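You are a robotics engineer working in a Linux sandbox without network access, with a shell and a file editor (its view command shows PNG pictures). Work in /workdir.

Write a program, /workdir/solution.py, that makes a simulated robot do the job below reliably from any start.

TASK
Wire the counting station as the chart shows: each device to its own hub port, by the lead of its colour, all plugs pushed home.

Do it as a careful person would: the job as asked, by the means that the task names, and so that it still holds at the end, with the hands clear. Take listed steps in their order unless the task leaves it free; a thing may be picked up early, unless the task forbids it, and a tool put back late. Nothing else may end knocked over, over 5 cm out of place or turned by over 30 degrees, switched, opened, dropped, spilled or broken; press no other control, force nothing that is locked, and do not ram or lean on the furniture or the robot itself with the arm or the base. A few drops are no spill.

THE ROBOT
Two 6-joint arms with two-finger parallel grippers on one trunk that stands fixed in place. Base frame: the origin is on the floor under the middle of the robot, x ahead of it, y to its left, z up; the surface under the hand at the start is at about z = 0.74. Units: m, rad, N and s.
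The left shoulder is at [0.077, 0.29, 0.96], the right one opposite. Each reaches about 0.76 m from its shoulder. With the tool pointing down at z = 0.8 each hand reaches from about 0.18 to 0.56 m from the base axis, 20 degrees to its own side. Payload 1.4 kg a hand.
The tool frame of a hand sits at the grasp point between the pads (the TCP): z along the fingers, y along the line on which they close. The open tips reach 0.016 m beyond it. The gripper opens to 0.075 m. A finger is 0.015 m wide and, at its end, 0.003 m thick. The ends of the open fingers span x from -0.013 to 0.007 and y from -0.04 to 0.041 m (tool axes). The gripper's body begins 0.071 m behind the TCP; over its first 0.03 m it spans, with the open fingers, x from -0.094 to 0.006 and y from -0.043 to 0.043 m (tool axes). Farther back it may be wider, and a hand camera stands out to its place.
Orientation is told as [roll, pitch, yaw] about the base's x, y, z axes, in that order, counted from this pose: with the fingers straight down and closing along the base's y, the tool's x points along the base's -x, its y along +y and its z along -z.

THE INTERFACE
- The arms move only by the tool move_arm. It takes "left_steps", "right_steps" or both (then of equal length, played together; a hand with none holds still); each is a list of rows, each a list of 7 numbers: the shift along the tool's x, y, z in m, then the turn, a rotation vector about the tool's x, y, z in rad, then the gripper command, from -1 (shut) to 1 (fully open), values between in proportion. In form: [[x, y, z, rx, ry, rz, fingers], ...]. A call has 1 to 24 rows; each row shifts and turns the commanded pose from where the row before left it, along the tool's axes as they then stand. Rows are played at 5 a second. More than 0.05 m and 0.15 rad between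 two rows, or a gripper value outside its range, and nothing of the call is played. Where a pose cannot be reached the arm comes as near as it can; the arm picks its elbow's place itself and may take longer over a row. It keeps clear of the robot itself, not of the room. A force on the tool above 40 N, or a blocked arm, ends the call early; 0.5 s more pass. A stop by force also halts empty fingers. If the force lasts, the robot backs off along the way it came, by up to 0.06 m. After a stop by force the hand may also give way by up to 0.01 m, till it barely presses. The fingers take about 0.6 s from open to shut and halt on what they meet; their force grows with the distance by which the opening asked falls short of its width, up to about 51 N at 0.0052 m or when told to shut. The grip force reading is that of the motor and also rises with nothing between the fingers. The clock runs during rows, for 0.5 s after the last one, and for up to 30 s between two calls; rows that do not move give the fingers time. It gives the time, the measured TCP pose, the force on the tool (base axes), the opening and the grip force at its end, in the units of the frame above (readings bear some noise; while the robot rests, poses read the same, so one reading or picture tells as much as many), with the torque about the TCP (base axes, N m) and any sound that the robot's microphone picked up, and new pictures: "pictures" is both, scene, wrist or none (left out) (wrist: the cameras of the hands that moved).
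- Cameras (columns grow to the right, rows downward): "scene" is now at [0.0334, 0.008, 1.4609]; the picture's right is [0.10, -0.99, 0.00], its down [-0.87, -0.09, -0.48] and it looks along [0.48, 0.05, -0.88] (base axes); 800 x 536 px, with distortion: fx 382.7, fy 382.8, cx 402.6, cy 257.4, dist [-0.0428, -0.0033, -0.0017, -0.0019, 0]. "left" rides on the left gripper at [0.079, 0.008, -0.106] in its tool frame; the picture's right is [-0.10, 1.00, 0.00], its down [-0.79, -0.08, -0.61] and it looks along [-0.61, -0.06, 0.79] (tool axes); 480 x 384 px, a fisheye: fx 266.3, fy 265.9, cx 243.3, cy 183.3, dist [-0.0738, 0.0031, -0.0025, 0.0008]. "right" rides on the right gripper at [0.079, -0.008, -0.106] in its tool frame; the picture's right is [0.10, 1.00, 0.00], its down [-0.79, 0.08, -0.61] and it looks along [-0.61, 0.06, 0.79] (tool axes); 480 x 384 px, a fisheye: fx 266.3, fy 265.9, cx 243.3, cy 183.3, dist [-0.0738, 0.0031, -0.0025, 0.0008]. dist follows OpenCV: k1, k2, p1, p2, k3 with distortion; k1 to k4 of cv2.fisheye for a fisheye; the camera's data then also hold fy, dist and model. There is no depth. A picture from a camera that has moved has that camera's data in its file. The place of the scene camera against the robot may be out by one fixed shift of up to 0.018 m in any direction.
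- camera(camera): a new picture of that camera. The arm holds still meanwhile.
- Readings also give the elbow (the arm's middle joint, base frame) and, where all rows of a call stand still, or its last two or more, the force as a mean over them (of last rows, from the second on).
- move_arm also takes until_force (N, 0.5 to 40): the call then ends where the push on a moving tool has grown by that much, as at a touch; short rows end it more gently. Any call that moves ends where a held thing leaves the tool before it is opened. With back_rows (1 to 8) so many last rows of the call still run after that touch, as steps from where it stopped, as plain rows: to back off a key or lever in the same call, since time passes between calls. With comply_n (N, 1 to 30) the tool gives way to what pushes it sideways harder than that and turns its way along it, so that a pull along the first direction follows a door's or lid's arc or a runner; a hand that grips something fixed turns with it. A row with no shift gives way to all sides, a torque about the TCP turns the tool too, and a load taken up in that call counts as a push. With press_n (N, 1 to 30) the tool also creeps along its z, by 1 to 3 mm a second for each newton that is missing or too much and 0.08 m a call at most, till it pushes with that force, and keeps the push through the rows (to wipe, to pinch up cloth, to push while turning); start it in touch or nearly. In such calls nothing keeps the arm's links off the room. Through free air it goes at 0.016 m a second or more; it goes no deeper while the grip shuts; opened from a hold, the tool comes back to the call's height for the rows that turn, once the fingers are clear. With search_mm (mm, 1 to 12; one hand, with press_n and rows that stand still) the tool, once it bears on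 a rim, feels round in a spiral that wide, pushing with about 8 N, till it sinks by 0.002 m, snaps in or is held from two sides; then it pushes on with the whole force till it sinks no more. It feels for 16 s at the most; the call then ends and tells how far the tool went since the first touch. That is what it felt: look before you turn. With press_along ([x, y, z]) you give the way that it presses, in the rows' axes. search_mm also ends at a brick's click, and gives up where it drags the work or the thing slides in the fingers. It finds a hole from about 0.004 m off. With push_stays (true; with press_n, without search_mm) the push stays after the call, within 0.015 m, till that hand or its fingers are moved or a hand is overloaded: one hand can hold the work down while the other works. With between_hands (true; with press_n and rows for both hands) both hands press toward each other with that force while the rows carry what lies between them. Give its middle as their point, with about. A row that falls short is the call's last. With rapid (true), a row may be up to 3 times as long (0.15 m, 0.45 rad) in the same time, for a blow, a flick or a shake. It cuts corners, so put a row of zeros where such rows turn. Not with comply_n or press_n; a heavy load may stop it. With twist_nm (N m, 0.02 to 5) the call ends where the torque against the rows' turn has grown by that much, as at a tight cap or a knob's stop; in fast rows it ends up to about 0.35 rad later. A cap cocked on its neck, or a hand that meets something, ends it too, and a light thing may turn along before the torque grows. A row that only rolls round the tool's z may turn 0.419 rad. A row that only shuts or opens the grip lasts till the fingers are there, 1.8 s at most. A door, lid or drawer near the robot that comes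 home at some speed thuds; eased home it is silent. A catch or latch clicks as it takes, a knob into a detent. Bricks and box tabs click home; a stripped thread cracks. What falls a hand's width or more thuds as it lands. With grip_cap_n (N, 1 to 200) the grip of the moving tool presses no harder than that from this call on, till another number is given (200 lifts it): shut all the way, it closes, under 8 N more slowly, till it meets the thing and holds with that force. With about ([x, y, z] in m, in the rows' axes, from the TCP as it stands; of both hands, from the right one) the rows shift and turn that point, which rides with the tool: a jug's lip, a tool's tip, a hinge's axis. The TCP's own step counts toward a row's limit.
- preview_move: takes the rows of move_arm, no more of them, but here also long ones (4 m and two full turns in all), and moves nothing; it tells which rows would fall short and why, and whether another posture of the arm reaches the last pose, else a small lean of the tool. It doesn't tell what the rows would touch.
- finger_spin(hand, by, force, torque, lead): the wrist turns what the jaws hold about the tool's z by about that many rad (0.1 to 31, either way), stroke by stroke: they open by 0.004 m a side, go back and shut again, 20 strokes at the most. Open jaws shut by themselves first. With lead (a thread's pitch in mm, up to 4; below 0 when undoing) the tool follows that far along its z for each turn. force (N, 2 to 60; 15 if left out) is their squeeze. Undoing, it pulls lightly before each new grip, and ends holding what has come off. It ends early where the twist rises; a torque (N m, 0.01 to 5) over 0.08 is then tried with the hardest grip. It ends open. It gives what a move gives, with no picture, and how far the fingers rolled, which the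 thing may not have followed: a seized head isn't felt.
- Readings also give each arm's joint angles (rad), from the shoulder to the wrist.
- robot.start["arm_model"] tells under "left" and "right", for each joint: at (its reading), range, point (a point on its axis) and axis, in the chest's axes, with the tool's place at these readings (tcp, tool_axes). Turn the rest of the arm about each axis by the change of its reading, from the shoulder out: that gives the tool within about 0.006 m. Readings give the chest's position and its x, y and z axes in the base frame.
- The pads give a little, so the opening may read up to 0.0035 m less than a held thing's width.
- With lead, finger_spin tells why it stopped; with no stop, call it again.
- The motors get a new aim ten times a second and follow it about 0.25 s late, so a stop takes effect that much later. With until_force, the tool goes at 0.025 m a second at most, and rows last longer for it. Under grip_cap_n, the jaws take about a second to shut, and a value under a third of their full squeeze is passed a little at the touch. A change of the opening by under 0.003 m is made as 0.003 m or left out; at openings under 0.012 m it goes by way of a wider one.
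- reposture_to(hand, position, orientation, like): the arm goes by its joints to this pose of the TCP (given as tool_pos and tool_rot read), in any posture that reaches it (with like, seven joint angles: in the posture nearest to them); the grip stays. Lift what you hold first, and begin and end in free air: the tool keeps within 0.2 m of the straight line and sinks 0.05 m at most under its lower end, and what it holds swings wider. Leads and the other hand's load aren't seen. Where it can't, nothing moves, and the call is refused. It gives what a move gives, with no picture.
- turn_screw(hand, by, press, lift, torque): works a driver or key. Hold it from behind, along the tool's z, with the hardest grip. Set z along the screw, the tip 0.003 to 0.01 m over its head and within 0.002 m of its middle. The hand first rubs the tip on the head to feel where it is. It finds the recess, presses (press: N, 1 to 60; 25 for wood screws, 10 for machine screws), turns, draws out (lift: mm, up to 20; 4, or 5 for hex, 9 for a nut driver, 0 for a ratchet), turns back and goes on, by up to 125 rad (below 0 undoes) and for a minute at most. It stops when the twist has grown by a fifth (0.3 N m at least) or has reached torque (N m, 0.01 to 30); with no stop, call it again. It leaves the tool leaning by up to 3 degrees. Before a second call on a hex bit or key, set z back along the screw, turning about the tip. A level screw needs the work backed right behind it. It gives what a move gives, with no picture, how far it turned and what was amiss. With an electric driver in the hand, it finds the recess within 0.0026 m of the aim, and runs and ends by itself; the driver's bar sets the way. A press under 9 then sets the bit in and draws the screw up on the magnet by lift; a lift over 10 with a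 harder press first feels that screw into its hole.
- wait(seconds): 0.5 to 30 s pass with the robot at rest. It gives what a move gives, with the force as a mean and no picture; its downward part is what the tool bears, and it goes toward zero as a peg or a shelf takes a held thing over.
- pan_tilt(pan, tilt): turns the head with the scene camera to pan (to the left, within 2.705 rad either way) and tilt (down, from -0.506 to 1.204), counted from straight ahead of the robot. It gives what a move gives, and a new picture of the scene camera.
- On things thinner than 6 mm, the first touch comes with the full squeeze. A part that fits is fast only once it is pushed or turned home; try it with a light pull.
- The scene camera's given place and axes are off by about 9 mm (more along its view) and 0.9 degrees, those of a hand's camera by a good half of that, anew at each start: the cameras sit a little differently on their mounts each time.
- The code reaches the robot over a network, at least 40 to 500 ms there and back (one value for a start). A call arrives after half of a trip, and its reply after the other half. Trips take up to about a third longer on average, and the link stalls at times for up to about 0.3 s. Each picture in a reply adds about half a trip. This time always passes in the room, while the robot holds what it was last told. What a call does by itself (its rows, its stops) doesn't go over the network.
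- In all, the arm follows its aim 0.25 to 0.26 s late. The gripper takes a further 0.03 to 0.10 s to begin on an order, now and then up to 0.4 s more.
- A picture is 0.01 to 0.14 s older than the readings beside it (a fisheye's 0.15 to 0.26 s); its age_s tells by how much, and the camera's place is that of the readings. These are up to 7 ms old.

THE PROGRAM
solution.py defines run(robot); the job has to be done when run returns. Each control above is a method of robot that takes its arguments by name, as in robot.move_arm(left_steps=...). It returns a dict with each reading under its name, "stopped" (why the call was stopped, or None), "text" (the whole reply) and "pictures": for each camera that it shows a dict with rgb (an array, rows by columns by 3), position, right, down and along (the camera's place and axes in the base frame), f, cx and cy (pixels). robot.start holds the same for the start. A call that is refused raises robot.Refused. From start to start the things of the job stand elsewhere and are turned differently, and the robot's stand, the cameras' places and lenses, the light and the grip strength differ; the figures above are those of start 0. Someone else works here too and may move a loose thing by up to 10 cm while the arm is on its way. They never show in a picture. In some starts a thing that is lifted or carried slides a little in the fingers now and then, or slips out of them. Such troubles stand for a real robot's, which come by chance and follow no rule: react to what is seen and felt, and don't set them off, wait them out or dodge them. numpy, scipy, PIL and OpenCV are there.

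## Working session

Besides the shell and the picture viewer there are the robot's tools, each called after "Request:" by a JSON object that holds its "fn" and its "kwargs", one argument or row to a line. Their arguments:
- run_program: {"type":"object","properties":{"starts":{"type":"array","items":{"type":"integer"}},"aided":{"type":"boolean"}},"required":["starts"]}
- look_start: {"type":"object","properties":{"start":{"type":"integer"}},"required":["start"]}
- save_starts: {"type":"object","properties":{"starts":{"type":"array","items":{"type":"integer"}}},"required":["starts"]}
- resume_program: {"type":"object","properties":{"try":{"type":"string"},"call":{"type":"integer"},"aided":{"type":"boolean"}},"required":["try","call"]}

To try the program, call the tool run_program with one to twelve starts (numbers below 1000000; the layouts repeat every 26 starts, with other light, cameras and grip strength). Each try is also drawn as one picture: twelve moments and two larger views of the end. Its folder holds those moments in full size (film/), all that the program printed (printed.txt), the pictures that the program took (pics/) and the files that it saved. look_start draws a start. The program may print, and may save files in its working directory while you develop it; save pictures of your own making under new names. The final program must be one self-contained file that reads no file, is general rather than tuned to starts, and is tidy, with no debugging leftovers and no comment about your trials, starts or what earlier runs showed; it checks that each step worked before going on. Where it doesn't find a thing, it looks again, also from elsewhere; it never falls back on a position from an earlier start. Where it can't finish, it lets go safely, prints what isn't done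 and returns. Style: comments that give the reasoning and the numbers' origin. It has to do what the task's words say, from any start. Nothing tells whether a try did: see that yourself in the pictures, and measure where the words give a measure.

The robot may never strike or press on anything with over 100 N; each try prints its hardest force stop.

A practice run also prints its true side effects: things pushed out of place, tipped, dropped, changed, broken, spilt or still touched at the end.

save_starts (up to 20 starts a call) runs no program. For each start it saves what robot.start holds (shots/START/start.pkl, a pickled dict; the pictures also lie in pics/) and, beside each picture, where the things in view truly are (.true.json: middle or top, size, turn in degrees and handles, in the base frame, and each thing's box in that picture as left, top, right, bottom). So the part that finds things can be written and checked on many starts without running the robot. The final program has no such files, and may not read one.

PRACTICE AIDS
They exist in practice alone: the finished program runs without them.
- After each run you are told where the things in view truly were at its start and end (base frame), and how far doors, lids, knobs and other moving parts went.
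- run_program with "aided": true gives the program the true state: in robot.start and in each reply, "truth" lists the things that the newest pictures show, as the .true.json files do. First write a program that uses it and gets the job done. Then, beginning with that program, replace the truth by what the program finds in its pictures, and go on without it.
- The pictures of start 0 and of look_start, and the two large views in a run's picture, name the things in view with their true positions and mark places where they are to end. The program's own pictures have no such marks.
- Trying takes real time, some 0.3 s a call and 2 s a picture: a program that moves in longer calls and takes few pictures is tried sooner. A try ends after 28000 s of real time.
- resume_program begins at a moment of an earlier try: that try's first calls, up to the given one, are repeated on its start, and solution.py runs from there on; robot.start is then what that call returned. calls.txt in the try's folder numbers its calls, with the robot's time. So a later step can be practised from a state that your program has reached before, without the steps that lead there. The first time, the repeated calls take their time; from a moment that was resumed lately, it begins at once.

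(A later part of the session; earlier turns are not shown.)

```bash
cd /workdir; cat dev/p0*.py dev/p1*.py dev/p2*.py
```

```text
from itertools import product

import cv2
import numpy as np
from scipy.ndimage import map_coordinates
from scipy.spatial import cKDTree
from scipy.spatial.transform import Rotation

# ---------------------------------------------------------------------------
# The station. Its frame lies on the table under the middle of the hub's front:
# x runs into the devices, y to the left, z up. The devices are bolted down with
# their fronts in one plane. Sizes are measured from rectified hand pictures.
# ---------------------------------------------------------------------------
TABLE_Z = 0.74
LABEL_SIZE = (0.0397, 0.0408)   # each port sits in a label of its lead's colour
LABEL_DEPTH = 0.0005    # a label's thickness; from above, its upper edge is seen at the back
LABEL_Z = 0.040         # height of a label's middle
PORT_Z = 0.034          # height of a port's middle
PORTS = [               # name, y, the plug that it takes
    ("feeder", 0.3172, "barrel"), ("scale", 0.1806, "jack"),
    ("hub", 0.066, "flat"), ("hub", 0.022, "flat"),
    ("hub", -0.022, "flat"), ("hub", -0.066, "flat"),
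    ("scanner", -0.1651, "square"), ("printer", -0.2904, "slim")]
DEVICES = np.array([    # boxes as x from, x to, y from, y to, height
    (0, 0.10, 0.270, 0.364, 0.066), (-0.003, 0.105, 0.262, 0.372, 0.118),       # feeder and its bowl
    (0, 0.11, 0.125, 0.236, 0.075), (0, 0.07, -0.090, 0.090, 0.066),            # scale, hub
    (0, 0.07, -0.204, -0.126, 0.066), (0.012, 0.068, -0.190, -0.140, 0.142),    # scanner and its head
    (0, 0.11, -0.341, -0.240, 0.066), (0.030, 0.11, -0.340, -0.240, 0.105)])    # printer and its roll
COLOURS = {             # hue from, hue to, least saturation (about half of a plug's own; the table has under 0.1)
    "red": (-28, 20, 0.36), "yellow": (33, 72, 0.40), "green": (88, 168, 0.27), "blue": (192, 255, 0.33)}


class Trouble(Exception):
    """A step did not work; the caller may try it afresh."""


# ---------------------------------------------------------------------------
# Poses: 4 x 4 matrices. A twist is a shift followed by a rotation vector.
# ---------------------------------------------------------------------------
def turn(vector):
    return cv2.Rodrigues(np.asarray(vector, float))[0]


def rotvec(matrix):
    return Rotation.from_matrix(matrix).as_rotvec()


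def pose(rotation=np.eye(3), place=(0, 0, 0)):
    out = np.eye(4)
    out[:3, :3], out[:3, 3] = rotation, place
    return out


def shift(x, y, z):
    return pose(place=(x, y, z))


def inverse(frame):
    return pose(frame[:3, :3].T, -frame[:3, :3].T @ frame[:3, 3])


def apply(frame, points):
    return np.asarray(points, float) @ frame[:3, :3].T + frame[:3, 3]


def twist_pose(twist):
    return pose(turn(twist[3:]), twist[:3])


def pose_twist(frame):
    return np.r_[frame[:3, 3], rotvec(frame[:3, :3])]


def euler(roll, pitch, yaw):
    return turn([0, 0, yaw]) @ turn([0, pitch, 0]) @ turn([roll, 0, 0])


def hand_axes(roll, pitch, yaw):
    return euler(roll, pitch, yaw) @ np.diag([-1.0, 1.0, -1.0])


def hand_angles(frame):
    return Rotation.from_matrix(frame[:3, :3] @ np.diag([-1.0, 1.0, -1.0])).as_euler("xyz")


def raised(frame, height):
    """The pose moved straight up to that height, unless it is higher already."""
    return shift(0, 0, max(0, height - frame[2, 3])) @ frame


def heading(frame):
    return np.arctan2(frame[1, 0], frame[0, 0])


def tilt(frame):
    """How far a frame's x points down."""
    return -np.arcsin(np.clip(frame[2, 0], -1, 1))


def wrap(angle):
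    return (angle + np.pi) % (2 * np.pi) - np.pi


def unit(vectors):
    return vectors / (np.linalg.norm(vectors, axis=-1, keepdims=True) + 1e-12)


# ---------------------------------------------------------------------------
# Pictures
# ---------------------------------------------------------------------------
def sample(image, pixels):
    """Bilinear values of a one-channel image; 0 outside of it."""
    return map_coordinates(image, [pixels[..., 1], pixels[..., 0]], order=1)


class View:
    """One picture with its lens, its colour masks and its camera's pose."""

    def __init__(self, picture):
        self.lens = picture
        axes = np.array([picture["right"], picture["down"], picture["along"]]).T
        self.told = pose(Rotation.from_matrix(axes).as_matrix(), picture["position"])
        self.pose = self.told
        rgb = picture["rgb"].astype(np.float32)
        # Most of what is in view is grey, which gives the camera's colour cast.
        top, low = rgb.max(2), rgb.min(2)
        grey = rgb[(top > 60) & (top < 240) & (top - low < 0.3 * top)]
        if len(grey):
            rgb /= np.median(grey / grey.mean(1, keepdims=True), axis=0)
        self.rgb = rgb
        smooth = cv2.GaussianBlur(rgb, (0, 0), 0.6)
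        hue, saturation, self.value = cv2.split(cv2.cvtColor(smooth / 255, cv2.COLOR_RGB2HSV))
        saturation *= saturation * self.value > 0.075       # the grain of dark things is no colour
        self.tints = {colour: saturation / least * ((hue - a) % 360 < b - a)
                      for colour, (a, b, least) in COLOURS.items()}
        self.masks = {colour: (tint > 1).astype(np.float32) for colour, tint in self.tints.items()}

    def pixels(self, points):
        """Where points given in the camera's own frame appear."""
        lens, (x, y, z) = self.lens, np.moveaxis(np.asarray(points, float), -1, 0)
        d = lens["dist"]
        if lens["model"] == "fisheye":
            radius = np.hypot(x, y) + 1e-12
            angle = np.arctan2(radius, z)
            scale = angle * np.polyval([d[3], d[2], d[1], d[0], 1], np.minimum(angle, 1.6) ** 2) / radius
            u, v = x * scale, y * scale
        else:
            x, y = x / z, y / z
            r2 = np.minimum(x * x + y * y, 2.5)
            scale = np.polyval([d[4], d[1], d[0], 1], r2)
            u = x * scale + 2 * d[2] * x * y + d[3] * (r2 + 2 * x * x)
            v = y * scale + d[2] * (r2 + 2 * y * y) + 2 * d[3] * x * y
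        return np.stack([lens["f"] * u + lens["cx"], lens["fy"] * v + lens["cy"]], -1)

    def project(self, points):
        return self.pixels(apply(inverse(self.pose), points))

    def rays(self, pixels):
        lens = self.lens
        matrix = np.array([[lens["f"], 0, lens["cx"]], [0, lens["fy"], lens["cy"]], [0, 0, 1]])
        undo = cv2.fisheye.undistortPoints if lens["model"] == "fisheye" else cv2.undistortPoints
        flat = undo(np.asarray(pixels, float).reshape(-1, 1, 2), matrix, np.array(lens["dist"], float))
        return np.c_[flat[:, 0], np.ones(len(flat))] @ self.pose[:3, :3].T

    def on_level(self, pixels, height):
        """The points at that height which these pixels show."""
        rays = self.rays(pixels)
        return self.pose[:3, 3] + rays * (height - self.pose[2, 3]) / rays[:, 2:]

    def sees(self, pixels, margin=3):
        rows, columns = self.value.shape
        return np.all((pixels > margin) & (pixels < [columns - 1 - margin, rows - 1 - margin]), axis=-1)

    def edges(self, colour, pixels, normals, reach):
        """How far along each normal the colour ends, to a part of a pixel; NaN for no edge."""
        # Sheen pales a plug and its glow tints the table, so a fall of the tint is sought, not a level.
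        steps = np.arange(-reach - 2, reach + 2.01, 0.5)
        tint = np.minimum(sample(self.tints[colour], pixels[:, None] + steps[:, None] * normals[:, None]), 1.6)
        fall = tint[:, :-4] - tint[:, 4:]
        worth = np.where((tint[:, 4:] < 1) & (fall > 0.4), fall, 0) / (1 + (steps[2:-2] / (reach + 1)) ** 2)
        coarse = steps[2:-2][worth.argmax(1)]
        # The edge lies where the colour is half way from the inner to the outer one.
        fine = coarse[:, None] + np.arange(-2.25, 2.3, 0.25)
        line = pixels[:, None] + fine[..., None] * normals[:, None]
        colours = np.stack([sample(self.rgb[..., c], line) for c in range(3)], -1)
        contrast = colours[:, 0] - colours[:, -1]
        power = (contrast ** 2).sum(1)
        share = ((colours - colours[:, -1:]) * contrast[:, None]).sum(2) / (power[:, None] + 1e-6)
        found = fine[:, 0] + 0.25 * (np.clip(share, 0, 1).sum(1) - 0.5)
        good = (worth.max(1) > 0) & (power > 20 ** 2) & self.sees(line[:, 0]) & self.sees(line[:, -1])
        return np.where(good, found, np.nan)


def slopes(function, steps):
    """Numerical Jacobian of a function of a vector at zero, and its value there."""
    value = function(np.zeros(len(steps)))
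    return np.stack([(function(row) - value) / h for row, h in zip(np.diag(steps), steps)], -1), value


TWIST_STEPS = np.array([1e-5] * 3 + [1e-4] * 3)


# ---------------------------------------------------------------------------
# The labels, as marks that tell where a camera truly is
# ---------------------------------------------------------------------------
class Station:
    def __init__(self, frame, colours):
        self.frame = frame          # in the robot's base frame, as the head camera has it
        self.colours = colours      # of the labels, in the order of PORTS
        along = np.linspace(-0.4, 0.4, 13)
        rim = [(t, s / 2, 0, s) for s in (1, -1) for t in along] + [(s / 2, t, s, 0) for s in (1, -1) for t in along]
        rim = np.array(rim)
        self.rims = [np.c_[(rim[:, 1] + 0.5) * LABEL_DEPTH, [y, LABEL_Z] + rim[:, :2] * LABEL_SIZE]
                     for _, y, _ in PORTS]
        self.outward = np.c_[0 * rim[:, 0], rim[:, 2:]]

    def align(self, view):
        """Swing the camera until the labels fall on their colours; good to a few pixels."""
        masks = {colour: cv2.GaussianBlur(mask, (0, 0), 2) for colour, mask in view.masks.items()}
        rims = np.array(self.rims)[:, ::3]
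        points = apply(inverse(view.pose), np.stack([rims - 0.006 * self.outward[::3],
                                                     rims + 0.006 * self.outward[::3]], 1))
        best = np.zeros(3)
        for spacing, count in ((0.03, (6, 6, 2)), (0.01, (3, 3, 5))):
            grid = np.stack(np.meshgrid(*[np.arange(-n, n + 1) for n in count]), -1).reshape(-1, 3)
            swings = best + grid * spacing
            pixels = view.pixels(np.einsum("lspi,nij->lsnpj", points, Rotation.from_rotvec(swings).as_matrix()))
            score = sum(sample(masks[colour], at[0]).sum(1) - 0.5 * sample(masks[colour], at[1]).sum(1)
                        for colour, at in zip(self.colours, pixels))
            best = swings[score.argmax()]
        view.pose = view.pose @ pose(turn(best))

    def locate(self, view, doubt, hidden=None):
        """Fit view.pose to the labels' edges, given the covariance of its present value.

        Returns what the picture alone says about the pose (information matrix and
        gradient), and the number of edge points that agree.
        """
        expected, prior = view.pose, np.linalg.inv(doubt)
        spread = view.lens["f"] * np.sqrt(np.trace(doubt[:3, :3]) / 0.18 ** 2 + np.trace(doubt[3:, 3:]))
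        if spread > 14:
            self.align(view)
        for reach in ((9, 6, 3, 2) if spread > 4 else (5, 3, 2)):
            points, targets, normals = [np.zeros((0, 3))], [np.zeros((0, 2))], [np.zeros((0, 2))]
            for colour, rim in zip(self.colours, self.rims):
                pixels = view.project(rim)
                if np.ptp(pixels, axis=0).min() < 7 or not view.sees(pixels).any():
                    continue
                tangent = unit(view.project(rim + 1e-3 * np.cross(self.outward, [1, 0, 0])) - pixels)
                normal = tangent[:, ::-1] * [1, -1]
                normal *= np.sign(((pixels - pixels.mean(0)) * normal).sum(1))[:, None]
                found = view.edges(colour, pixels, normal, reach)
                good = np.isfinite(found)
                if hidden is not None:
                    good &= sample(hidden, pixels) < 0.5
                points.append(rim[good])
                targets.append((pixels + found[:, None] * normal)[good])
                normals.append(normal[good])
            points, targets, normals = map(np.concatenate, (points, targets, normals))
            if len(points) < 20:
                view.pose = expected
                return np.zeros((6, 6)), np.zeros(6), 0
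            for _ in range(3):
                jacobian, miss = slopes(lambda twist: (
                    (view.pixels(apply(inverse(view.pose @ twist_pose(twist)), points)) - targets) * normals).sum(1),
                    TWIST_STEPS)
                # Neighbouring edge points err together, so each counts as good to 0.6 px only.
                weight = 1 / (1 + (miss / (0.25 * reach)) ** 2) / 0.6 ** 2
                information, gradient = jacobian.T @ (weight[:, None] * jacobian), jacobian.T @ (weight * miss)
                step = -np.linalg.solve(information + prior,
                                        gradient + prior @ pose_twist(inverse(expected) @ view.pose))
                view.pose = view.pose @ twist_pose(step)
        return information, gradient + information @ step, int((np.abs(miss) < 0.8).sum())


def find_station(view):
    """The station in a head picture: the row of label-sized patches with the ports' spacing."""
    patches = []
    for colour, mask in view.masks.items():
        solid = cv2.morphologyEx(cv2.morphologyEx(mask, cv2.MORPH_CLOSE, np.ones((3, 3))),
                                 cv2.MORPH_OPEN, np.ones((4, 4)))
        for outline in cv2.findContours(solid.astype(np.uint8), cv2.RETR_EXTERNAL, cv2.CHAIN_APPROX_NONE)[0]:
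            points = view.on_level(outline[:, 0], TABLE_Z + LABEL_Z)[:, :2]
            if 0.025 < np.ptp(points[:, 1]) < 0.06 and np.ptp(points[:, 0]) < 0.06:
                patches.append((colour, (points.min(0) + points.max(0)) / 2))
    places = np.array([place for _, place in patches]).reshape(-1, 2)
    offsets = np.array([y for _, y, _ in PORTS])
    best = (np.inf, None, None)
    for place in places:
        for offset in offsets:
            for yaw in np.arange(-0.4, 0.41, 0.02):
                left = np.array([-np.sin(yaw), np.cos(yaw)])
                gaps = np.linalg.norm((place + np.outer(offsets - offset, left))[:, None] - places, axis=2)
                cost = np.minimum(gaps.min(1), 0.02).sum()
                if cost < best[0]:
                    best = (cost, pose(euler(0, 0, yaw), [*(place - offset * left), TABLE_Z]), gaps)
    _, frame, gaps = best
    if frame is None or (gaps.min(1) < 0.016).sum() < 6:
        return None
    # A label's colour is the one that fills most of it, even if a lead runs across.
    view.pose = inverse(frame) @ view.told
    spots = np.stack(np.meshgrid([0], *[np.linspace(-0.012, 0.012, 7)] * 2), -1).reshape(-1, 3)
    colours = [max(COLOURS, key=lambda c: sample(view.masks[c], view.project(spots + [0, y, LABEL_Z])).sum())
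               for y in offsets]
    if not sorted(colours[2:6]) == sorted(colours[:2] + colours[6:]) == sorted(COLOURS):
        return None
    station = Station(frame, colours)
< truncated lines 308-398 >
...      for axis, point, angle in zip(self.axes, self.points, joints - self.home):
            axes.append(frame[:3, :3] @ axis)
            points.append(apply(frame, point))
            rotation = turn(axis * angle)
            frame = frame @ pose(rotation, point - rotation @ point)
        return frame @ self.tool, np.array(axes), np.array(points)

    def true_chain(self, joints, slack):
        """As chain, with the errors and in the station's frame; also each joint's lever for sag."""
        tool, axes, points = self.chain(joints)
        down, hand = [0, 0, -1], apply(tool, [-0.035, 0, -0.11])
        levers = (axes * np.cross(hand - points, down)).sum(1)
        levers[:3] += (axes[:3] * np.cross(points[3] - points[:3], down)).sum(1)
        true = joints + self.errors[OFFSETS] + self.errors[SAG] * levers
        true[0] -= self.errors[LAG] * slack
        stand = twist_pose(self.errors[STAND]) @ self.base
        true_tool, axes, points = self.chain(true)
        return stand @ true_tool, axes @ stand[:3, :3].T, apply(stand, points), levers, tool

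    def solve(self, goal, joints=None, margin=0.03):
        """Joint readings at which the tool truly is at the goal; None if it is out of reach."""
        joints = self.joints if joints is None else joints
        goal = inverse(self.local) @ goal
        for _ in range(40):
            tool, axes, points, _, _ = self.true_chain(joints, self.slack)
            miss = pose_twist(inverse(tool) @ goal)
            if np.abs(miss).max() < 5e-5:
                return joints
            jacobian = twists_at(tool, axes, points)
            step = np.linalg.solve(jacobian.T @ jacobian + 1e-5 * np.eye(6), jacobian.T @ miss)
            moved = np.clip(joints + step * min(1, 0.5 / np.abs(step).max()),
                            self.limits[:, 0] + margin, self.limits[:, 1] - margin)
            if np.abs(moved - joints).max() < 1e-5:
                break
            joints = moved
        return None

    def reaches(self, *goals, margin=0.08):
        joints = self.home
        for goal in goals:
            # A quick test first: the last joint turns the hand by 2.06 rad from the arm's bearing at most.
            x, y, _ = goal[:3, 3] - apply(self.base, self.points[0])
            if np.hypot(x, y) > 0.68 or abs(hand_angles(goal)[2] - np.arctan2(y, x)) > 2.25:
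                return False
            joints = self.solve(goal, joints, margin)
            if joints is None:
                return False
        return True

    def clearance(self, tool, opening, boxes):
        """The hand's least distance from the boxes, the table (but for the fingers) and the robot's own stand."""
        shape = hand_shape(opening)
        points, radii = apply(tool, shape[:, :3]), shape[:, 3]
        # The stand's plate begins 0.16 m ahead of the base's origin and is 0.83 m high; the arm keeps off it.
        x, y, z = apply(inverse(self.base), points).T
        stand = np.maximum(np.maximum(x - 0.165, z - 0.835), np.abs(y) - 0.43) - radii
        table = (points[:, 2] - radii)[shape[:, 2] < -0.03]
        return min((box_gaps(points, boxes) - radii).min(), stand.min(), table.min() - 0.004)

    # -- readings -----------------------------------------------------------
    def note(self, reply):
        side = self.side
        joints = np.array(reply[side + "_joint angles"])[JOINTS]
        self.slack = np.clip(self.slack + (joints[0] - self.joints[0]) / PLAY, -1, 1)
        self.joints = joints
        self.read = pose(hand_axes(*reply[side + "_tool_rot"]), reply[side + "_tool_pos"])
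        self.width = reply[side + "_width"]
        if reply.get("heard"):
            self.sounds.append(str(reply["heard"]))

    @property
    def pose(self):
        true, _, _, _, told = self.true_chain(self.joints, self.slack)
        return self.local @ true @ inverse(told) @ self.read

    def camera_model(self, joints, slack, told_camera):
        """The camera's modelled pose, its Jacobian in the errors, and the scatter around it."""
        true, axes, points, levers, told = self.true_chain(joints, slack)
        camera = true @ inverse(told) @ told_camera @ twist_pose(self.errors[MOUNT])
        by_joint = twists_at(camera, axes, points)
        jacobian = np.c_[by_joint, by_joint * levers, -slack * by_joint[:, 0], np.eye(6),
                         np.vstack([camera[:3, :3].T, np.zeros((3, 3))]),
                         twists_at(camera, np.eye(3), np.zeros((3, 3)))]
        scatter = (by_joint * JOINT_SCATTER ** 2) @ by_joint.T + np.diag([2e-4] * 3 + [5e-4] * 3) ** 2
        return camera, jacobian, scatter

    def look(self, reply=None, hidden=None):
        """A hand picture, located against the labels. The model learns from it."""
        if reply is None or self.side not in reply["pictures"]:
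            reply = self.robot.camera(camera=self.side)
        view = View(reply["pictures"][self.side])
        state = (self.joints, self.slack, view.told)
        self.told_mount = inverse(self.read) @ view.told
        view.pose, jacobian, scatter = self.camera_model(*state)
        doubt = jacobian @ self.covariance @ jacobian.T + scatter
        information, gradient, view.marks = self.station.locate(view, doubt, hidden and hidden(view))
        if view.marks >= 25:
            keep = np.eye(6) - information @ np.linalg.inv(information + np.linalg.inv(scatter))
            self.sightings.append((state, view.pose, keep @ information, keep @ gradient))
            self.calibrate()
            self.local = view.pose @ inverse(self.camera_model(*state)[0])
        else:
            view.pose = self.local @ self.camera_model(*state)[0]
        return view

    def finger_mask(self, view):
        """The pixels of a picture, this hand's or the other's, that the fingers cover."""
        canvas = np.zeros(view.value.shape, np.float32)
        for side in (1, -1):
            outline = finger_outline(self.width)
            inner = outline * [1, 0, 1] + [0, self.width / 2, 0]
            paint(canvas, view.project(apply(self.pose, np.r_[outline, inner] * [1, side, 1])))
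        return canvas

    @property
    def mount(self):
        """The camera in the tool's frame."""
        return self.told_mount @ twist_pose(self.errors[MOUNT])

    def note_fingertips(self, view):
        """Find the open fingers' ends against the table: they tie the camera to the tool."""
        grid = np.stack(np.meshgrid(*[np.arange(-30, 30, 0.25)] * 2), -1)
        for tip, sightings in zip(FINGERTIPS, self.tip_sightings):
            expected, behind = view.pixels(apply(inverse(self.mount), [tip, tip - [0, 0, 0.01]]))
            if not -0.24 < view.on_level(expected, 0)[0, 0] < -0.03:
                continue
            ahead = unit(expected - behind)
            pixels = expected + grid[..., :1] * ahead + grid[..., 1:] * ahead[::-1] * [1, -1]
            value = sample(view.value, pixels)
            dark, bright = np.percentile(value, 2), np.median(value[:, -40:])
            _, parts = cv2.connectedComponents((value < 0.55 * dark + 0.45 * bright).astype(np.uint8))
            finger = parts == np.bincount(parts[:, 0], minlength=2)[1:].argmax() + 1
            widths = finger.sum(0)
            end = int((widths > 4).sum())
            # A finger is a narrow wedge; anything else is dark background that merged with it.
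            if bright > 1.7 * dark and 50 < end < 225 and 12 < widths[end - 16] < 44 > widths[end - 48] / 1.7:
                sightings.append(pixels[int(round(np.nonzero(finger[:, end - 16:end])[0].mean())), end])
        self.eye = view
        self.calibrate()

    def fingertip_pixels(self):
        """The ends' places in the picture, once two sightings of each agree."""
        places = []
        for sightings in map(np.array, self.tip_sightings):
            agreeing = [sightings[np.linalg.norm(sightings - one, axis=1) < 1.5] for one in sightings]
            if max(map(len, agreeing), default=0) < 2:
                return None
            places.append(max(agreeing, key=len).mean(0))
        return np.array(places)

    def calibrate(self):
        """Least squares of the arm's errors over all pictures so far."""
        tips = self.fingertip_pixels()
        for _ in range(3 if len(self.sightings) < 8 else 1):
            information = np.diag(ERROR_SPREAD ** -2.0)
            gradient = information @ (self.errors - USUAL_ERRORS)
            for state, seen, weight, slope in self.sightings:
                camera, jacobian, _ = self.camera_model(*state)
                miss = pose_twist(inverse(seen) @ camera)
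                trust = 1 / (1 + miss @ weight @ miss / 30)     # pictures in contact or amiss count less
                information += trust * jacobian.T @ weight @ jacobian
                gradient += trust * jacobian.T @ (weight @ miss + slope)
            if tips is not None:
                jacobian, miss = slopes(lambda twist: (self.eye.pixels(
                    apply(inverse(self.mount @ twist_pose(twist)), FINGERTIPS)) - tips).ravel() / 0.5, TWIST_STEPS)
                information[MOUNT, MOUNT] += jacobian.T @ jacobian
                gradient[MOUNT] += jacobian.T @ miss
            self.covariance = np.linalg.inv(information)
            self.errors = self.errors - self.covariance @ gradient

    # -- motion -------------------------------------------------------------
    def play(self, rows, picture=False, may_stop=False):
        """Send rows of (shift, turn) at the present opening, and follow the commanded pose."""
        grip = float(np.clip(2 * self.opening / OPEN_WIDTH - 1, -1, 1))
        for first in range(0, len(rows), 24):
            part, last = rows[first:first + 24], first + 24 >= len(rows)
            reply = self.robot.move_arm(**{self.side + "_steps": [[*map(float, row), grip] for row in part]},
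                                        pictures="wrist" if picture and last else "none")
            self.note(reply)
            for row in part:
                self.command = self.command @ twist_pose(np.asarray(row, float))
            # After a stop the robot goes on from where it is.
            why = reply["stopped"] or ("out of reach" in reply["text"] and "out of reach")
            if why:
                self.command = self.read
                if not may_stop:
                    raise Trouble(f"the {self.side} arm stopped ({why})")
                break
        return reply

    def rows_to(self, commands, speeds):
        """Rows through these commanded poses, in m/s (one for all, or one each); a repeated pose is a pause."""
        rows, now = [], self.command
        for goal, speed in zip(commands, np.broadcast_to(speeds, len(commands))):
            travel, swing = goal[:3, 3] - now[:3, 3], rotvec(now[:3, :3].T @ goal[:3, :3])
            count = int(max(np.linalg.norm(travel) / min(speed / 5, 0.048),
                            np.linalg.norm(swing) / min(speed * 0.9, 0.14)) + 1)
            for _ in range(count):
                rows.append(np.r_[now[:3, :3].T @ travel, swing] / count)
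                now = now @ twist_pose(rows[-1])
        return rows

    def shifted(self, step):
        """The present command moved by a shift in the station's frame."""
        return inverse(self.base) @ step @ self.base @ self.command

    def joints_for(self, goal, near=None):
        for joints in (near, self.home):
            joints = self.solve(goal, joints)
            if joints is not None:
                return joints
        raise Trouble(f"the {self.side} hand cannot reach {goal[:3, 3].round(3)}")

    def command_for(self, goal, push=None):
        """The pose to command; push is a force and its point in the tool, for which the joints are wound up."""
        joints = self.joints_for(goal)
        if push is not None:
            tool, axes, points, _, _ = self.true_chain(joints, self.slack)
            joints = joints + np.cross(axes, apply(tool, push[1]) - points) @ push[0] / STIFFNESS
        return self.chain(joints)[0]

    def move(self, *goals, speed=0.2, rest=0, picture=False):
        """Go through true poses; speed in m/s. The yaw never passes 180 degrees, which no wrist can."""
        commands, now, joints = [], self.pose, self.joints
        for goal in goals:
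            a, b = (np.r_[frame[:3, 3], hand_angles(frame)] for frame in (now, goal))
            count = int(max(np.linalg.norm((b - a)[:3]) / min(speed / 5, 0.048),
                            np.linalg.norm((b - a)[3:]) / min(speed * 0.9, 0.14)) * 1.1 + 1)
            way = [joints]
            for point in np.linspace(a, b, count + 1)[1:]:
                way.append(self.solve(pose(hand_axes(*point[3:]), point[:3]), way[-1]))
                if way[-1] is None:     # the straight way leaves the reach; the way by the joints never does
                    way = np.linspace(joints, self.joints_for(goal, joints), count + 1)
                    break
            commands += [self.chain(step)[0] for step in way[1:]]
            now, joints = goal, way[-1]
        return self.play(self.rows_to(commands, speed) + [np.zeros(6)] * (rest + picture), picture)

    def travel(self, goal, height=SAFE_Z, **options):
        """Straight up, across at that height, and straight down to the goal."""
        self.local = np.eye(4)
        return self.move(self.highest(self.pose, height), self.highest(goal, height), goal, **options)

    def highest(self, frame, height):
        """The pose raised as near to that height as the arm can."""
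        for z in np.arange(height, frame[2, 3], -0.02):
            if self.reaches(raised(frame, z), margin=0.04):
                return raised(frame, z)
        return frame

    def grip(self, opening, rest=1, **options):
        self.opening = opening
        return self.play([np.zeros(6)] * rest, **options)

    def settle(self, goal, tolerance=0.0006, tries=5):
        """Friction leaves the tool millimetres off: add what is missing to the command."""
        for _ in range(tries):
            miss = pose_twist(inverse(self.pose) @ goal)
            if np.linalg.norm(miss[:3]) < tolerance and np.linalg.norm(miss[3:]) < 0.02:
                return True
            self.play(self.rows_to([self.command @ twist_pose(0.8 * miss)], 0.05))
        return False

    def park(self):
        """Up and out to the side, clear of the head camera's view and of the other arm."""
        place, angles = [0.22, 0.47 * self.sign, TABLE_Z + 0.25], [0, -0.3, 0]
        aside = pose(hand_axes(*angles), place)
        if np.linalg.norm(self.read[:3, 3] - place) < 0.03:
            return
        self.local = np.eye(4)
        self.move(self.highest(self.pose, SAFE_Z), self.base @ aside, speed=0.24)
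        # This makes the commanded pose exactly known again, whatever stops there were.
        self.note(self.robot.reposture_to(hand=self.side, position=place, orientation=angles))
        self.command = asidecat: 'dev/p0*.py': No such file or directory
```

```bash
cd /workdir; sed -n 300,312p dev/p1_base.py; sed -n 1,92p dev/p2_arm.py
```

```text
    # A label's colour is the one that fills most of it, even if a lead runs across.
    view.pose = inverse(frame) @ view.told
    spots = np.stack(np.meshgrid([0], *[np.linspace(-0.012, 0.012, 7)] * 2), -1).reshape(-1, 3)
    colours = [max(COLOURS, key=lambda c: sample(view.masks[c], view.project(spots + [0, y, LABEL_Z])).sum())
               for y in offsets]
    if not sorted(colours[2:6]) == sorted(colours[:2] + colours[6:]) == sorted(COLOURS):
        return None
    station = Station(frame, colours)
    station.locate(view, HEAD_DOUBT)
    return station


HEAD_DOUBT = np.diag([0.01] * 3 + [0.012] * 3) ** 2    # the head camera's told pose: about 1 cm and 0.7 degrees


# ---------------------------------------------------------------------------
# An arm. Its readings are degrees off, mostly by a fixed error in each joint, by
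# sag and by play. Every hand picture that shows labels refines a model of these
# errors, so that poses can be given and read in the station's frame.
# ---------------------------------------------------------------------------
JOINTS = [0, 1, 3, 4, 5, 6]     # the readings list seven; the third is a dummy
OPEN_WIDTH = 0.075
PLAY = 0.0025                   # half the play in the base joint, rad
OFFSETS, SAG, LAG, MOUNT, STAND = slice(0, 6), slice(6, 12), 12, slice(13, 19), slice(19, 25)
USUAL_ERRORS = np.r_[np.zeros(6), 0, 0.009, 0.002, 0.03, 0.06, 0, PLAY, np.zeros(12)]
ERROR_SPREAD = np.r_[0.015, 0.015, 0.015, 0.05, 0.05, 0.07,         # joint zeros, rad
                     1e-6, 0.01, 0.01, 0.06, 0.06, 0.06,            # sag, rad for each m of lever
                     0.001,                                         # play
                     [0.004] * 3, [0.006] * 3,                      # hand camera on its mount
                     0.015, 0.015, 0.003, 0.004, 0.003, 0.015]      # robot against the station
STIFFNESS = np.array([80, 80, 80, 10, 10, 10])      # N m for each rad that a joint trails its command
JOINT_SCATTER = np.array([0.001, 0.0007, 0.001, 0.002, 0.002, 0.002])   # what the model leaves, rad
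FINGERTIPS = np.array([[0.005, 0.039, 0.016], [0.005, -0.039, 0.016]])  # the open fingers' ends, as the camera sees them


SAFE_Z = 0.15                   # with the tool this high, the whole hand clears every device


def finger_outline(opening):
    """Corners of one finger in the tool's frame, from the hand's pictures and the robot's data."""
    return np.array([(0.005, 0.002, 0.016), (0.012, 0.006, -0.022), (0.008, 0.024, -0.058),
                     (-0.018, 0.003, -0.001), (-0.088, 0.012, -0.06)]) + [0, opening / 2, 0]


def hand_shape(opening):
    """Spheres (x, y, z, radius) in the tool's frame that outline the hand."""
    tip, knee, heel, nose, brow = finger_outline(opening)
    front, back = (-0.094, 0.046, -0.071), (0.008, 0.05, -0.071)
    lines = [(tip, knee), (knee, heel), (tip, nose), (nose, brow), (nose, heel), (brow, heel),
             (front, back), (front, (-0.094, 0, -0.071)), (back, (0.008, 0.05, -0.1))]
    points = np.concatenate([np.linspace(a, b, 8) for a, b in lines])
    points = np.r_[points, points * [1, -1, 1]]
    return np.r_[np.c_[points, np.zeros(len(points))], [CAMERA_BALL, (-0.04, 0, -0.15, 0.05)]]


CAMERA_BALL = (0.079, 0, -0.106, 0.026)


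def box_gaps(points, boxes):
    """Each point's distance from the nearest of these boxes, which stand on the table."""
    x, y, z = (points[:, axis, None] for axis in range(3))
    outside = [np.maximum(boxes[:, 0] - x, x - boxes[:, 1]), np.maximum(boxes[:, 2] - y, y - boxes[:, 3]), z - boxes[:, 4]]
    return np.linalg.norm(np.maximum(outside, 0), axis=0).min(1)


def twists_at(frame, axes, points):
    """Columns: how the frame moves, in its own axes, for a turn about each of these lines."""
    back = frame[:3, :3].T
    return np.vstack([back @ np.cross(axes, frame[:3, 3] - points).T, back @ axes.T])


class Arm:
    def __init__(self, robot, side):
        self.robot, self.side = robot, side
        self.sign = 1 if side == "left" else -1
        model, start = robot.start["arm_model"][side], robot.start
        chest = pose(np.array(start["chest axes"], float).T, start["chest position"])
        self.home = np.array(model["at"])[JOINTS]
        self.limits = np.array(model["range"])[JOINTS]
        self.points = apply(chest, np.array(model["point"])[JOINTS])
        self.axes = unit(np.array(model["axis"])[JOINTS] @ chest[:3, :3].T)
        self.tool = chest @ pose(Rotation.from_matrix(np.array(model["tool_axes"]).T).as_matrix(), model["tcp"])
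        self.errors = USUAL_ERRORS.copy()
        self.covariance = np.diag(ERROR_SPREAD ** 2)
        self.sightings, self.tip_sightings = [], ([], [])
        self.station = None
        self.base = shift(0, 0, -TABLE_Z)   # the base frame in the station's, once that is found
        self.local = np.eye(4)      # what the last picture showed beyond the model
        self.joints, self.slack = self.home, 0.0
        self.sounds = []
        self.note(start)
        self.command = self.read
        self.opening = self.width

    # -- kinematics ---------------------------------------------------------
    def chain(self, joints):
        """The tool's pose in the base frame, and the joints' axes and points."""
        frame, axes, points = np.eye(4), [], []
        for axis, point, angle in zip(self.axes, self.points, joints - self.home):
            axes.append(frame[:3, :3] @ axis)
            points.append(apply(frame, point))
            rotation = turn(axis * angle)
            frame = frame @ pose(rotation, point - rotation @ point)
        return frame @ self.tool, np.array(axes), np.array(points)
```

```bash
cd /workdir; cat dev/p3_plug.py
```

```text
# ---------------------------------------------------------------------------
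# Plugs. A plug's frame lies in the middle of its body's front, which is flush
# with the device once it is home; x runs along the metal tip, z is up in the port.
# ---------------------------------------------------------------------------
BODY, CONE = 0.028, 0.009    # lengths of every plug's body and of the cone behind it


class Shape:
    """A rounded body with a metal tip before it and a cone for the cable behind it (sizes in mm)."""

    def __init__(self, width, height, corner, tip, tip_width, tip_height):
        self.width, self.height, self.tip = np.array([width, height, tip]) / 1000
        self.round = width == height
        angles = np.radians([a + 90 * quarter for quarter in range(4) for a in (0, 30, 60, 90)])
        ring = np.c_[np.cos(angles), np.sin(angles)]
        centres = np.repeat([[1, 1], [-1, 1], [-1, -1], [1, -1]], 4, 0) * [width / 2 - corner, height / 2 - corner]
        self.body = np.array([[x, *point] for bend in np.radians([0, 45, 90])
                              for x in (corner * (np.sin(bend) - 1), corner * (1 - np.sin(bend)) - 1000 * BODY)
                              for point in centres + ring * corner * np.cos(bend)]) / 1000
        self.cone = np.array([[x, *(point * radius)] for point in ring
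                              for x, radius in ((-BODY, 0.004), (-BODY - CONE, 0.0026))])
        self.cable = np.array([[x, *(point * radius)] for point in ring
                               for x, radius in ((-BODY - CONE, 0.0023), (-BODY - CONE - 0.012, 0.005))])
        self.stub = np.array([[x, *(point * 0.0018)] for point in ring for x in (-BODY - CONE, -BODY - CONE - 0.014)])
        self.metal = np.array([[x, y * tip_width / 2, z * tip_height / 2]
                               for x in (0, tip) for y in (1, -1) for z in (1, -1)]) / 1000
        self.middle = np.array([-BODY / 2, 0, 0])

    def extent(self, angle):
        """Its size across, in a direction that is rolled by this angle from its width."""
        return self.width if self.round else self.width * abs(np.cos(angle)) + self.height * abs(np.sin(angle))


SHAPES = {"flat": Shape(16.8, 9.4, 1.9, 9, 12, 4.5), "square": Shape(14.8, 11.9, 1.9, 13, 12, 8),
          "slim": Shape(12.7, 7.8, 1.6, 7, 8.3, 2.6), "barrel": Shape(10.7, 10.7, 3.5, 9, 5.5, 5.5),
          "jack": Shape(9.7, 9.7, 3.1, 14, 3.5, 3.5)}


def hull(pixels):
    """Indices of the convex outline of these pixels."""
    return cv2.convexHull(pixels.astype(np.float32), returnPoints=False)[:, 0]


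def depth_inside(pixels, outline):
    """How far inside the convex outline of a set of points each pixel is; below 0 outside."""
    corners = outline[hull(outline)]
    sides = unit(np.roll(corners, -1, 0) - corners)
    gaps = pixels[:, None] - corners
    return (sides[:, 0] * gaps[..., 1] - sides[:, 1] * gaps[..., 0]).min(1)


def paint(canvas, pixels, value=1.0):
    cv2.fillConvexPoly(canvas, np.round(pixels[hull(pixels)] * 16).astype(np.int32), value, cv2.LINE_8, 4)


class Plug:
    def __init__(self, colour, kind, frame):
        self.colour, self.kind, self.frame = colour, kind, frame
        self.shape = SHAPES[kind]
        self.fill = self.score = 0.0    # share and area (mm2) of its silhouette that showed its colour
        self.match = 0.0        # share of its outline that the last picture bore out

    @property
    def middle(self):
        return apply(self.frame, self.shape.middle)

    @property
    def roll(self):
        """How far it is rolled about its length. Every plug here also fits upside down."""
        return 0.0 if self.shape.round else wrap(2 * np.arctan2(self.frame[2, 1], self.frame[2, 2])) / 2

    def silhouette(self, view, margin):
        canvas = np.zeros(view.value.shape, np.float32)
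        for part in (self.shape.body, self.shape.cone, self.shape.stub):
            paint(canvas, view.project(apply(self.frame, part)))
        return cv2.dilate(canvas, np.ones((2 * margin + 1,) * 2))

    def outline(self, view):
        """Points of the plug's frame on its coloured outline, with their pixels and outward normals."""
        shape = self.shape
        body, cone, cable, metal = (view.project(apply(self.frame, part))
                                    for part in (shape.body, shape.cone, shape.cable, shape.metal))
        from_front = apply(inverse(self.frame), view.pose[:3, 3])[0] > 0
        found = []
        for part, pixels, covers in ((shape.body, body, [cone, cable] + [metal] * bool(from_front)),
                                     (shape.cone, cone, [body, cable])):
            order = hull(pixels)
            order = np.r_[order, order[0]]
            sides = np.diff(pixels[order], axis=0)
            run = np.r_[0, np.cumsum(np.linalg.norm(sides, axis=1))]
            stations = np.arange(0.5, run[-1], 1.5)
            points = np.stack([np.interp(stations, run, column) for column in part[order].T], 1)
            at = view.project(apply(self.frame, points))
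            normals = unit(sides[np.searchsorted(run, stations) - 1])[:, ::-1] * [1, -1]
            free = np.all([depth_inside(at, cover) < -1.2 for cover in covers], axis=0)
            found.append((points[free], at[free], normals[free]))
        return [np.concatenate(columns) for columns in zip(*found)]

    def moved(self, frame):
        return Plug(self.colour, self.kind, frame)

    def fit(self, view, spread, reaches=(5, 3, 2, 2), pivot=None, hidden=None):
        """Refine the pose on the colour's edges; spread is its doubt, as a twist of the pivot's frame."""
        expected = pose(euler(0, 0, heading(self.frame)), self.middle) if pivot is None else pivot
        centre, prior = inverse(self.frame) @ expected, np.diag(np.asarray(spread, float) ** -2)
        for reach in reaches:
            points, pixels, normals = self.outline(view)
            shown = np.ones(len(pixels), bool) if hidden is None else sample(hidden, pixels) < 0.5
            found = view.edges(self.colour, pixels, normals, reach)
            good = np.isfinite(found) & shown
            if good.sum() < 8:
                self.match = 0.0
                return self
            points, normals = apply(inverse(centre), points[good]), normals[good]
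            targets = pixels[good] + found[good, None] * normals
            for _ in range(2):
                now = self.frame @ centre
                jacobian, miss = slopes(lambda twist: (
                    (view.project(apply(now @ twist_pose(twist), points)) - targets) * normals).sum(1), TWIST_STEPS)
                weight = 1 / (1 + (miss / (0.3 * reach)) ** 2) / 0.7 ** 2
                step = -np.linalg.solve(jacobian.T @ (weight[:, None] * jacobian) + prior,
                                        jacobian.T @ (weight * miss) + prior @ pose_twist(inverse(expected) @ now))
                self.frame = now @ twist_pose(step) @ inverse(centre)
        self.match = np.exp(-((miss + jacobian @ step) / 0.9) ** 2).sum() / shown.sum()
        return self

    def fit_lying(self, view, doubt):
        """The best fit near this plug's place. Its springy cable may hold its back up or keep it rolled."""
        spread = [doubt, doubt, 0.001, 0.01 if self.shape.round else 0.12, 0.08, 0.08]

        def trial(roll, angle=0.0, lift=0.0):
            level = lying(self.colour, self.kind, self.middle, heading(self.frame), roll).frame
            nose = pose(euler(0, 0, heading(level)), level[:3, 3] * [1, 1, 0])
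            return (self.moved(nose @ pose(turn([0, angle, 0]), [0, 0, lift]) @ inverse(nose) @ level)
                    .fit(view, spread, pivot=nose @ shift(0, 0, lift)))

        def best(fits):
            return max(fits, key=lambda plug: plug.match - 25 * plug.middle[2])     # in doubt, it lies low

        rolled = best(map(trial, (0,) if self.shape.round else (0, 0.3, -0.3, 0.7, -0.7, 1.15, -1.15, np.pi / 2)))
        return best([rolled] + [trial(roll, *pitched) for roll in {0, rolled.roll}
                                for pitched in ((0.14, 0), (0.28, 0), (0.42, 0.002), (-0.14, 0.004))])

    def found_again(self, view):
        """As fit_lying, for a plug whose place is known to half a centimetre only."""
        plug = self.fit_lying(view, 0.004)
        if plug.match > 0.75:
            return plug
        return max((self.moved(shift(x, y, 0) @ self.frame).fit_lying(view, 0.003)
                    for x, y in product((-0.005, 0, 0.005), repeat=2)), key=lambda plug: plug.match)


def lying(colour, kind, middle, yaw, roll=0.0):
    shape = SHAPES[kind]
    frame = pose(euler(roll, 0, yaw), [middle[0], middle[1], shape.extent(np.pi / 2 - roll) / 2])
    return Plug(colour, kind, frame @ shift(*-shape.middle))


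def device_mask(view):
    """The pixels that show devices above a lying plug's height: their labels have the plugs' colours."""
    rows, columns = view.value.shape
    rays = view.rays(np.stack(np.meshgrid(np.arange(0.5, columns, 2), np.arange(0.5, rows, 2)), -1))
    hit = np.zeros(len(rays), bool)
    for x0, x1, y0, y1, height in DEVICES:
        a, b = ((corner - view.pose[:3, 3]) / rays for corner in ([x0, y0, 0.012], [x1, y1, height]))
        hit |= np.maximum(np.minimum(a, b).max(1), 0) < np.maximum(a, b).min(1)
    return cv2.resize(hit.reshape(rows // 2, -1).astype(np.float32), (columns, rows))


def search(view, colour, kinds, hidden, area):
    """Every reading of what may be a plug of this colour in an area (x from, x to, y from, y to)."""
    # Its colour speaks for a plug, grey against it; what is hidden or shows another lead says nothing.
    signed = (view.masks[colour] + sum(view.masks.values()) - 1).clip(max=1) * (1 - hidden)
    # Seen from above in 2 mm cells, a plug is a spot that is thicker than the 4 mm cable.
    grid = np.stack(np.meshgrid(np.arange(area[0], area[1], 0.002), np.arange(area[2], area[3], 0.002), [0.005]), -1)
    grid = grid[:, :, 0]
    thickness = cv2.GaussianBlur(sample(np.maximum(signed, 0), view.project(grid)), (0, 0), 2.2)
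    found = []
    for _ in range(6):
        peak = np.unravel_index(thickness.argmax(), thickness.shape)
        if thickness[peak] < 0.5:
            break
        thickness[np.linalg.norm(grid - grid[peak], axis=2) < 0.016] = 0
        found += match_at(view, signed, colour, kinds, grid[peak])
    return [plug for plug in found if plug.fill > 0.5 and plug.match > 0.4]


def share_out(readings, kinds):
    """One plug of each kind, each in a place of its own, such that they explain the most."""
    def worth(plugs):
        plugs = [plug for plug in plugs if plug]
        if len(plugs) == 2 and np.linalg.norm(plugs[0].middle - plugs[1].middle) < 0.011:
            return -1
        return sum(plug.score for plug in plugs)

    choices = product(*[[None] + [plug for plug in readings if plug.kind == kind] for kind in kinds])
    return dict(zip(kinds, max(choices, key=worth)))


def match_at(view, signed, colour, kinds, spot):
    """For each kind and way of lying, the plug near the spot whose silhouette covers the most colour."""
    centre = view.project(spot)
    scale = np.linalg.norm(view.project(spot + 0.001 * view.pose[:3, 0]) - centre)      # px for a mm
    zoom, half, slack = 1.5 / scale, 68, 15     # work at 1.5 px for a mm
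    patch = cv2.warpAffine(signed, np.array([[zoom, 0, half + slack - zoom * centre[0]],
                                             [0, zoom, half + slack - zoom * centre[1]]]), (2 * (half + slack) + 1,) * 2)

    def trial(kind, on_edge, middle, yaw):
        plug = lying(colour, kind, middle, yaw, on_edge * np.pi / 2)
        origin = view.project(plug.middle)
        canvas = np.zeros((2 * half + 1,) * 2, np.float32)
        # The cone and the first of the cable tell the back from the front.
        for part, weight in ((plug.shape.stub, 0.6), (plug.shape.cone, 1), (plug.shape.body, 1)):
            paint(canvas, (view.project(apply(plug.frame, part)) - origin) * zoom + half, weight)
        _, covered, _, at = cv2.minMaxLoc(cv2.matchTemplate(patch, canvas, cv2.TM_CCORR))
        middle = view.on_level(centre + (np.array(at) - slack) / zoom, plug.middle[2])[0]
        return covered, covered / canvas.sum(), middle, yaw

    plugs = []
    for kind in kinds:
        for on_edge in (False, True)[:2 - SHAPES[kind].round]:
            rough = max((trial(kind, on_edge, spot, yaw) for yaw in np.radians(np.arange(0, 360, 15))),
                        key=lambda result: result[0])
            for back in (0, np.pi):
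                covered, fill, middle, yaw = max((trial(kind, on_edge, rough[2], rough[3] + back + change)
                                                  for change in (-0.12, 0, 0.12)), key=lambda result: result[0])
                plug = lying(colour, kind, middle, yaw, on_edge * np.pi / 2).fit(view, LYING_SPREAD, (3, 2, 2))
                # Standing on edge is the rarer way to lie, so it has to be clearly better.
                plug.fill, plug.score = fill, covered / 1.5 ** 2 * (0.6 + 0.4 * plug.match) * (1 - 0.06 * on_edge)
                plugs.append(plug)
    return plugs


LYING_SPREAD = [0.004, 0.004, 0.001, 0.01, 0.03, 0.1]
```

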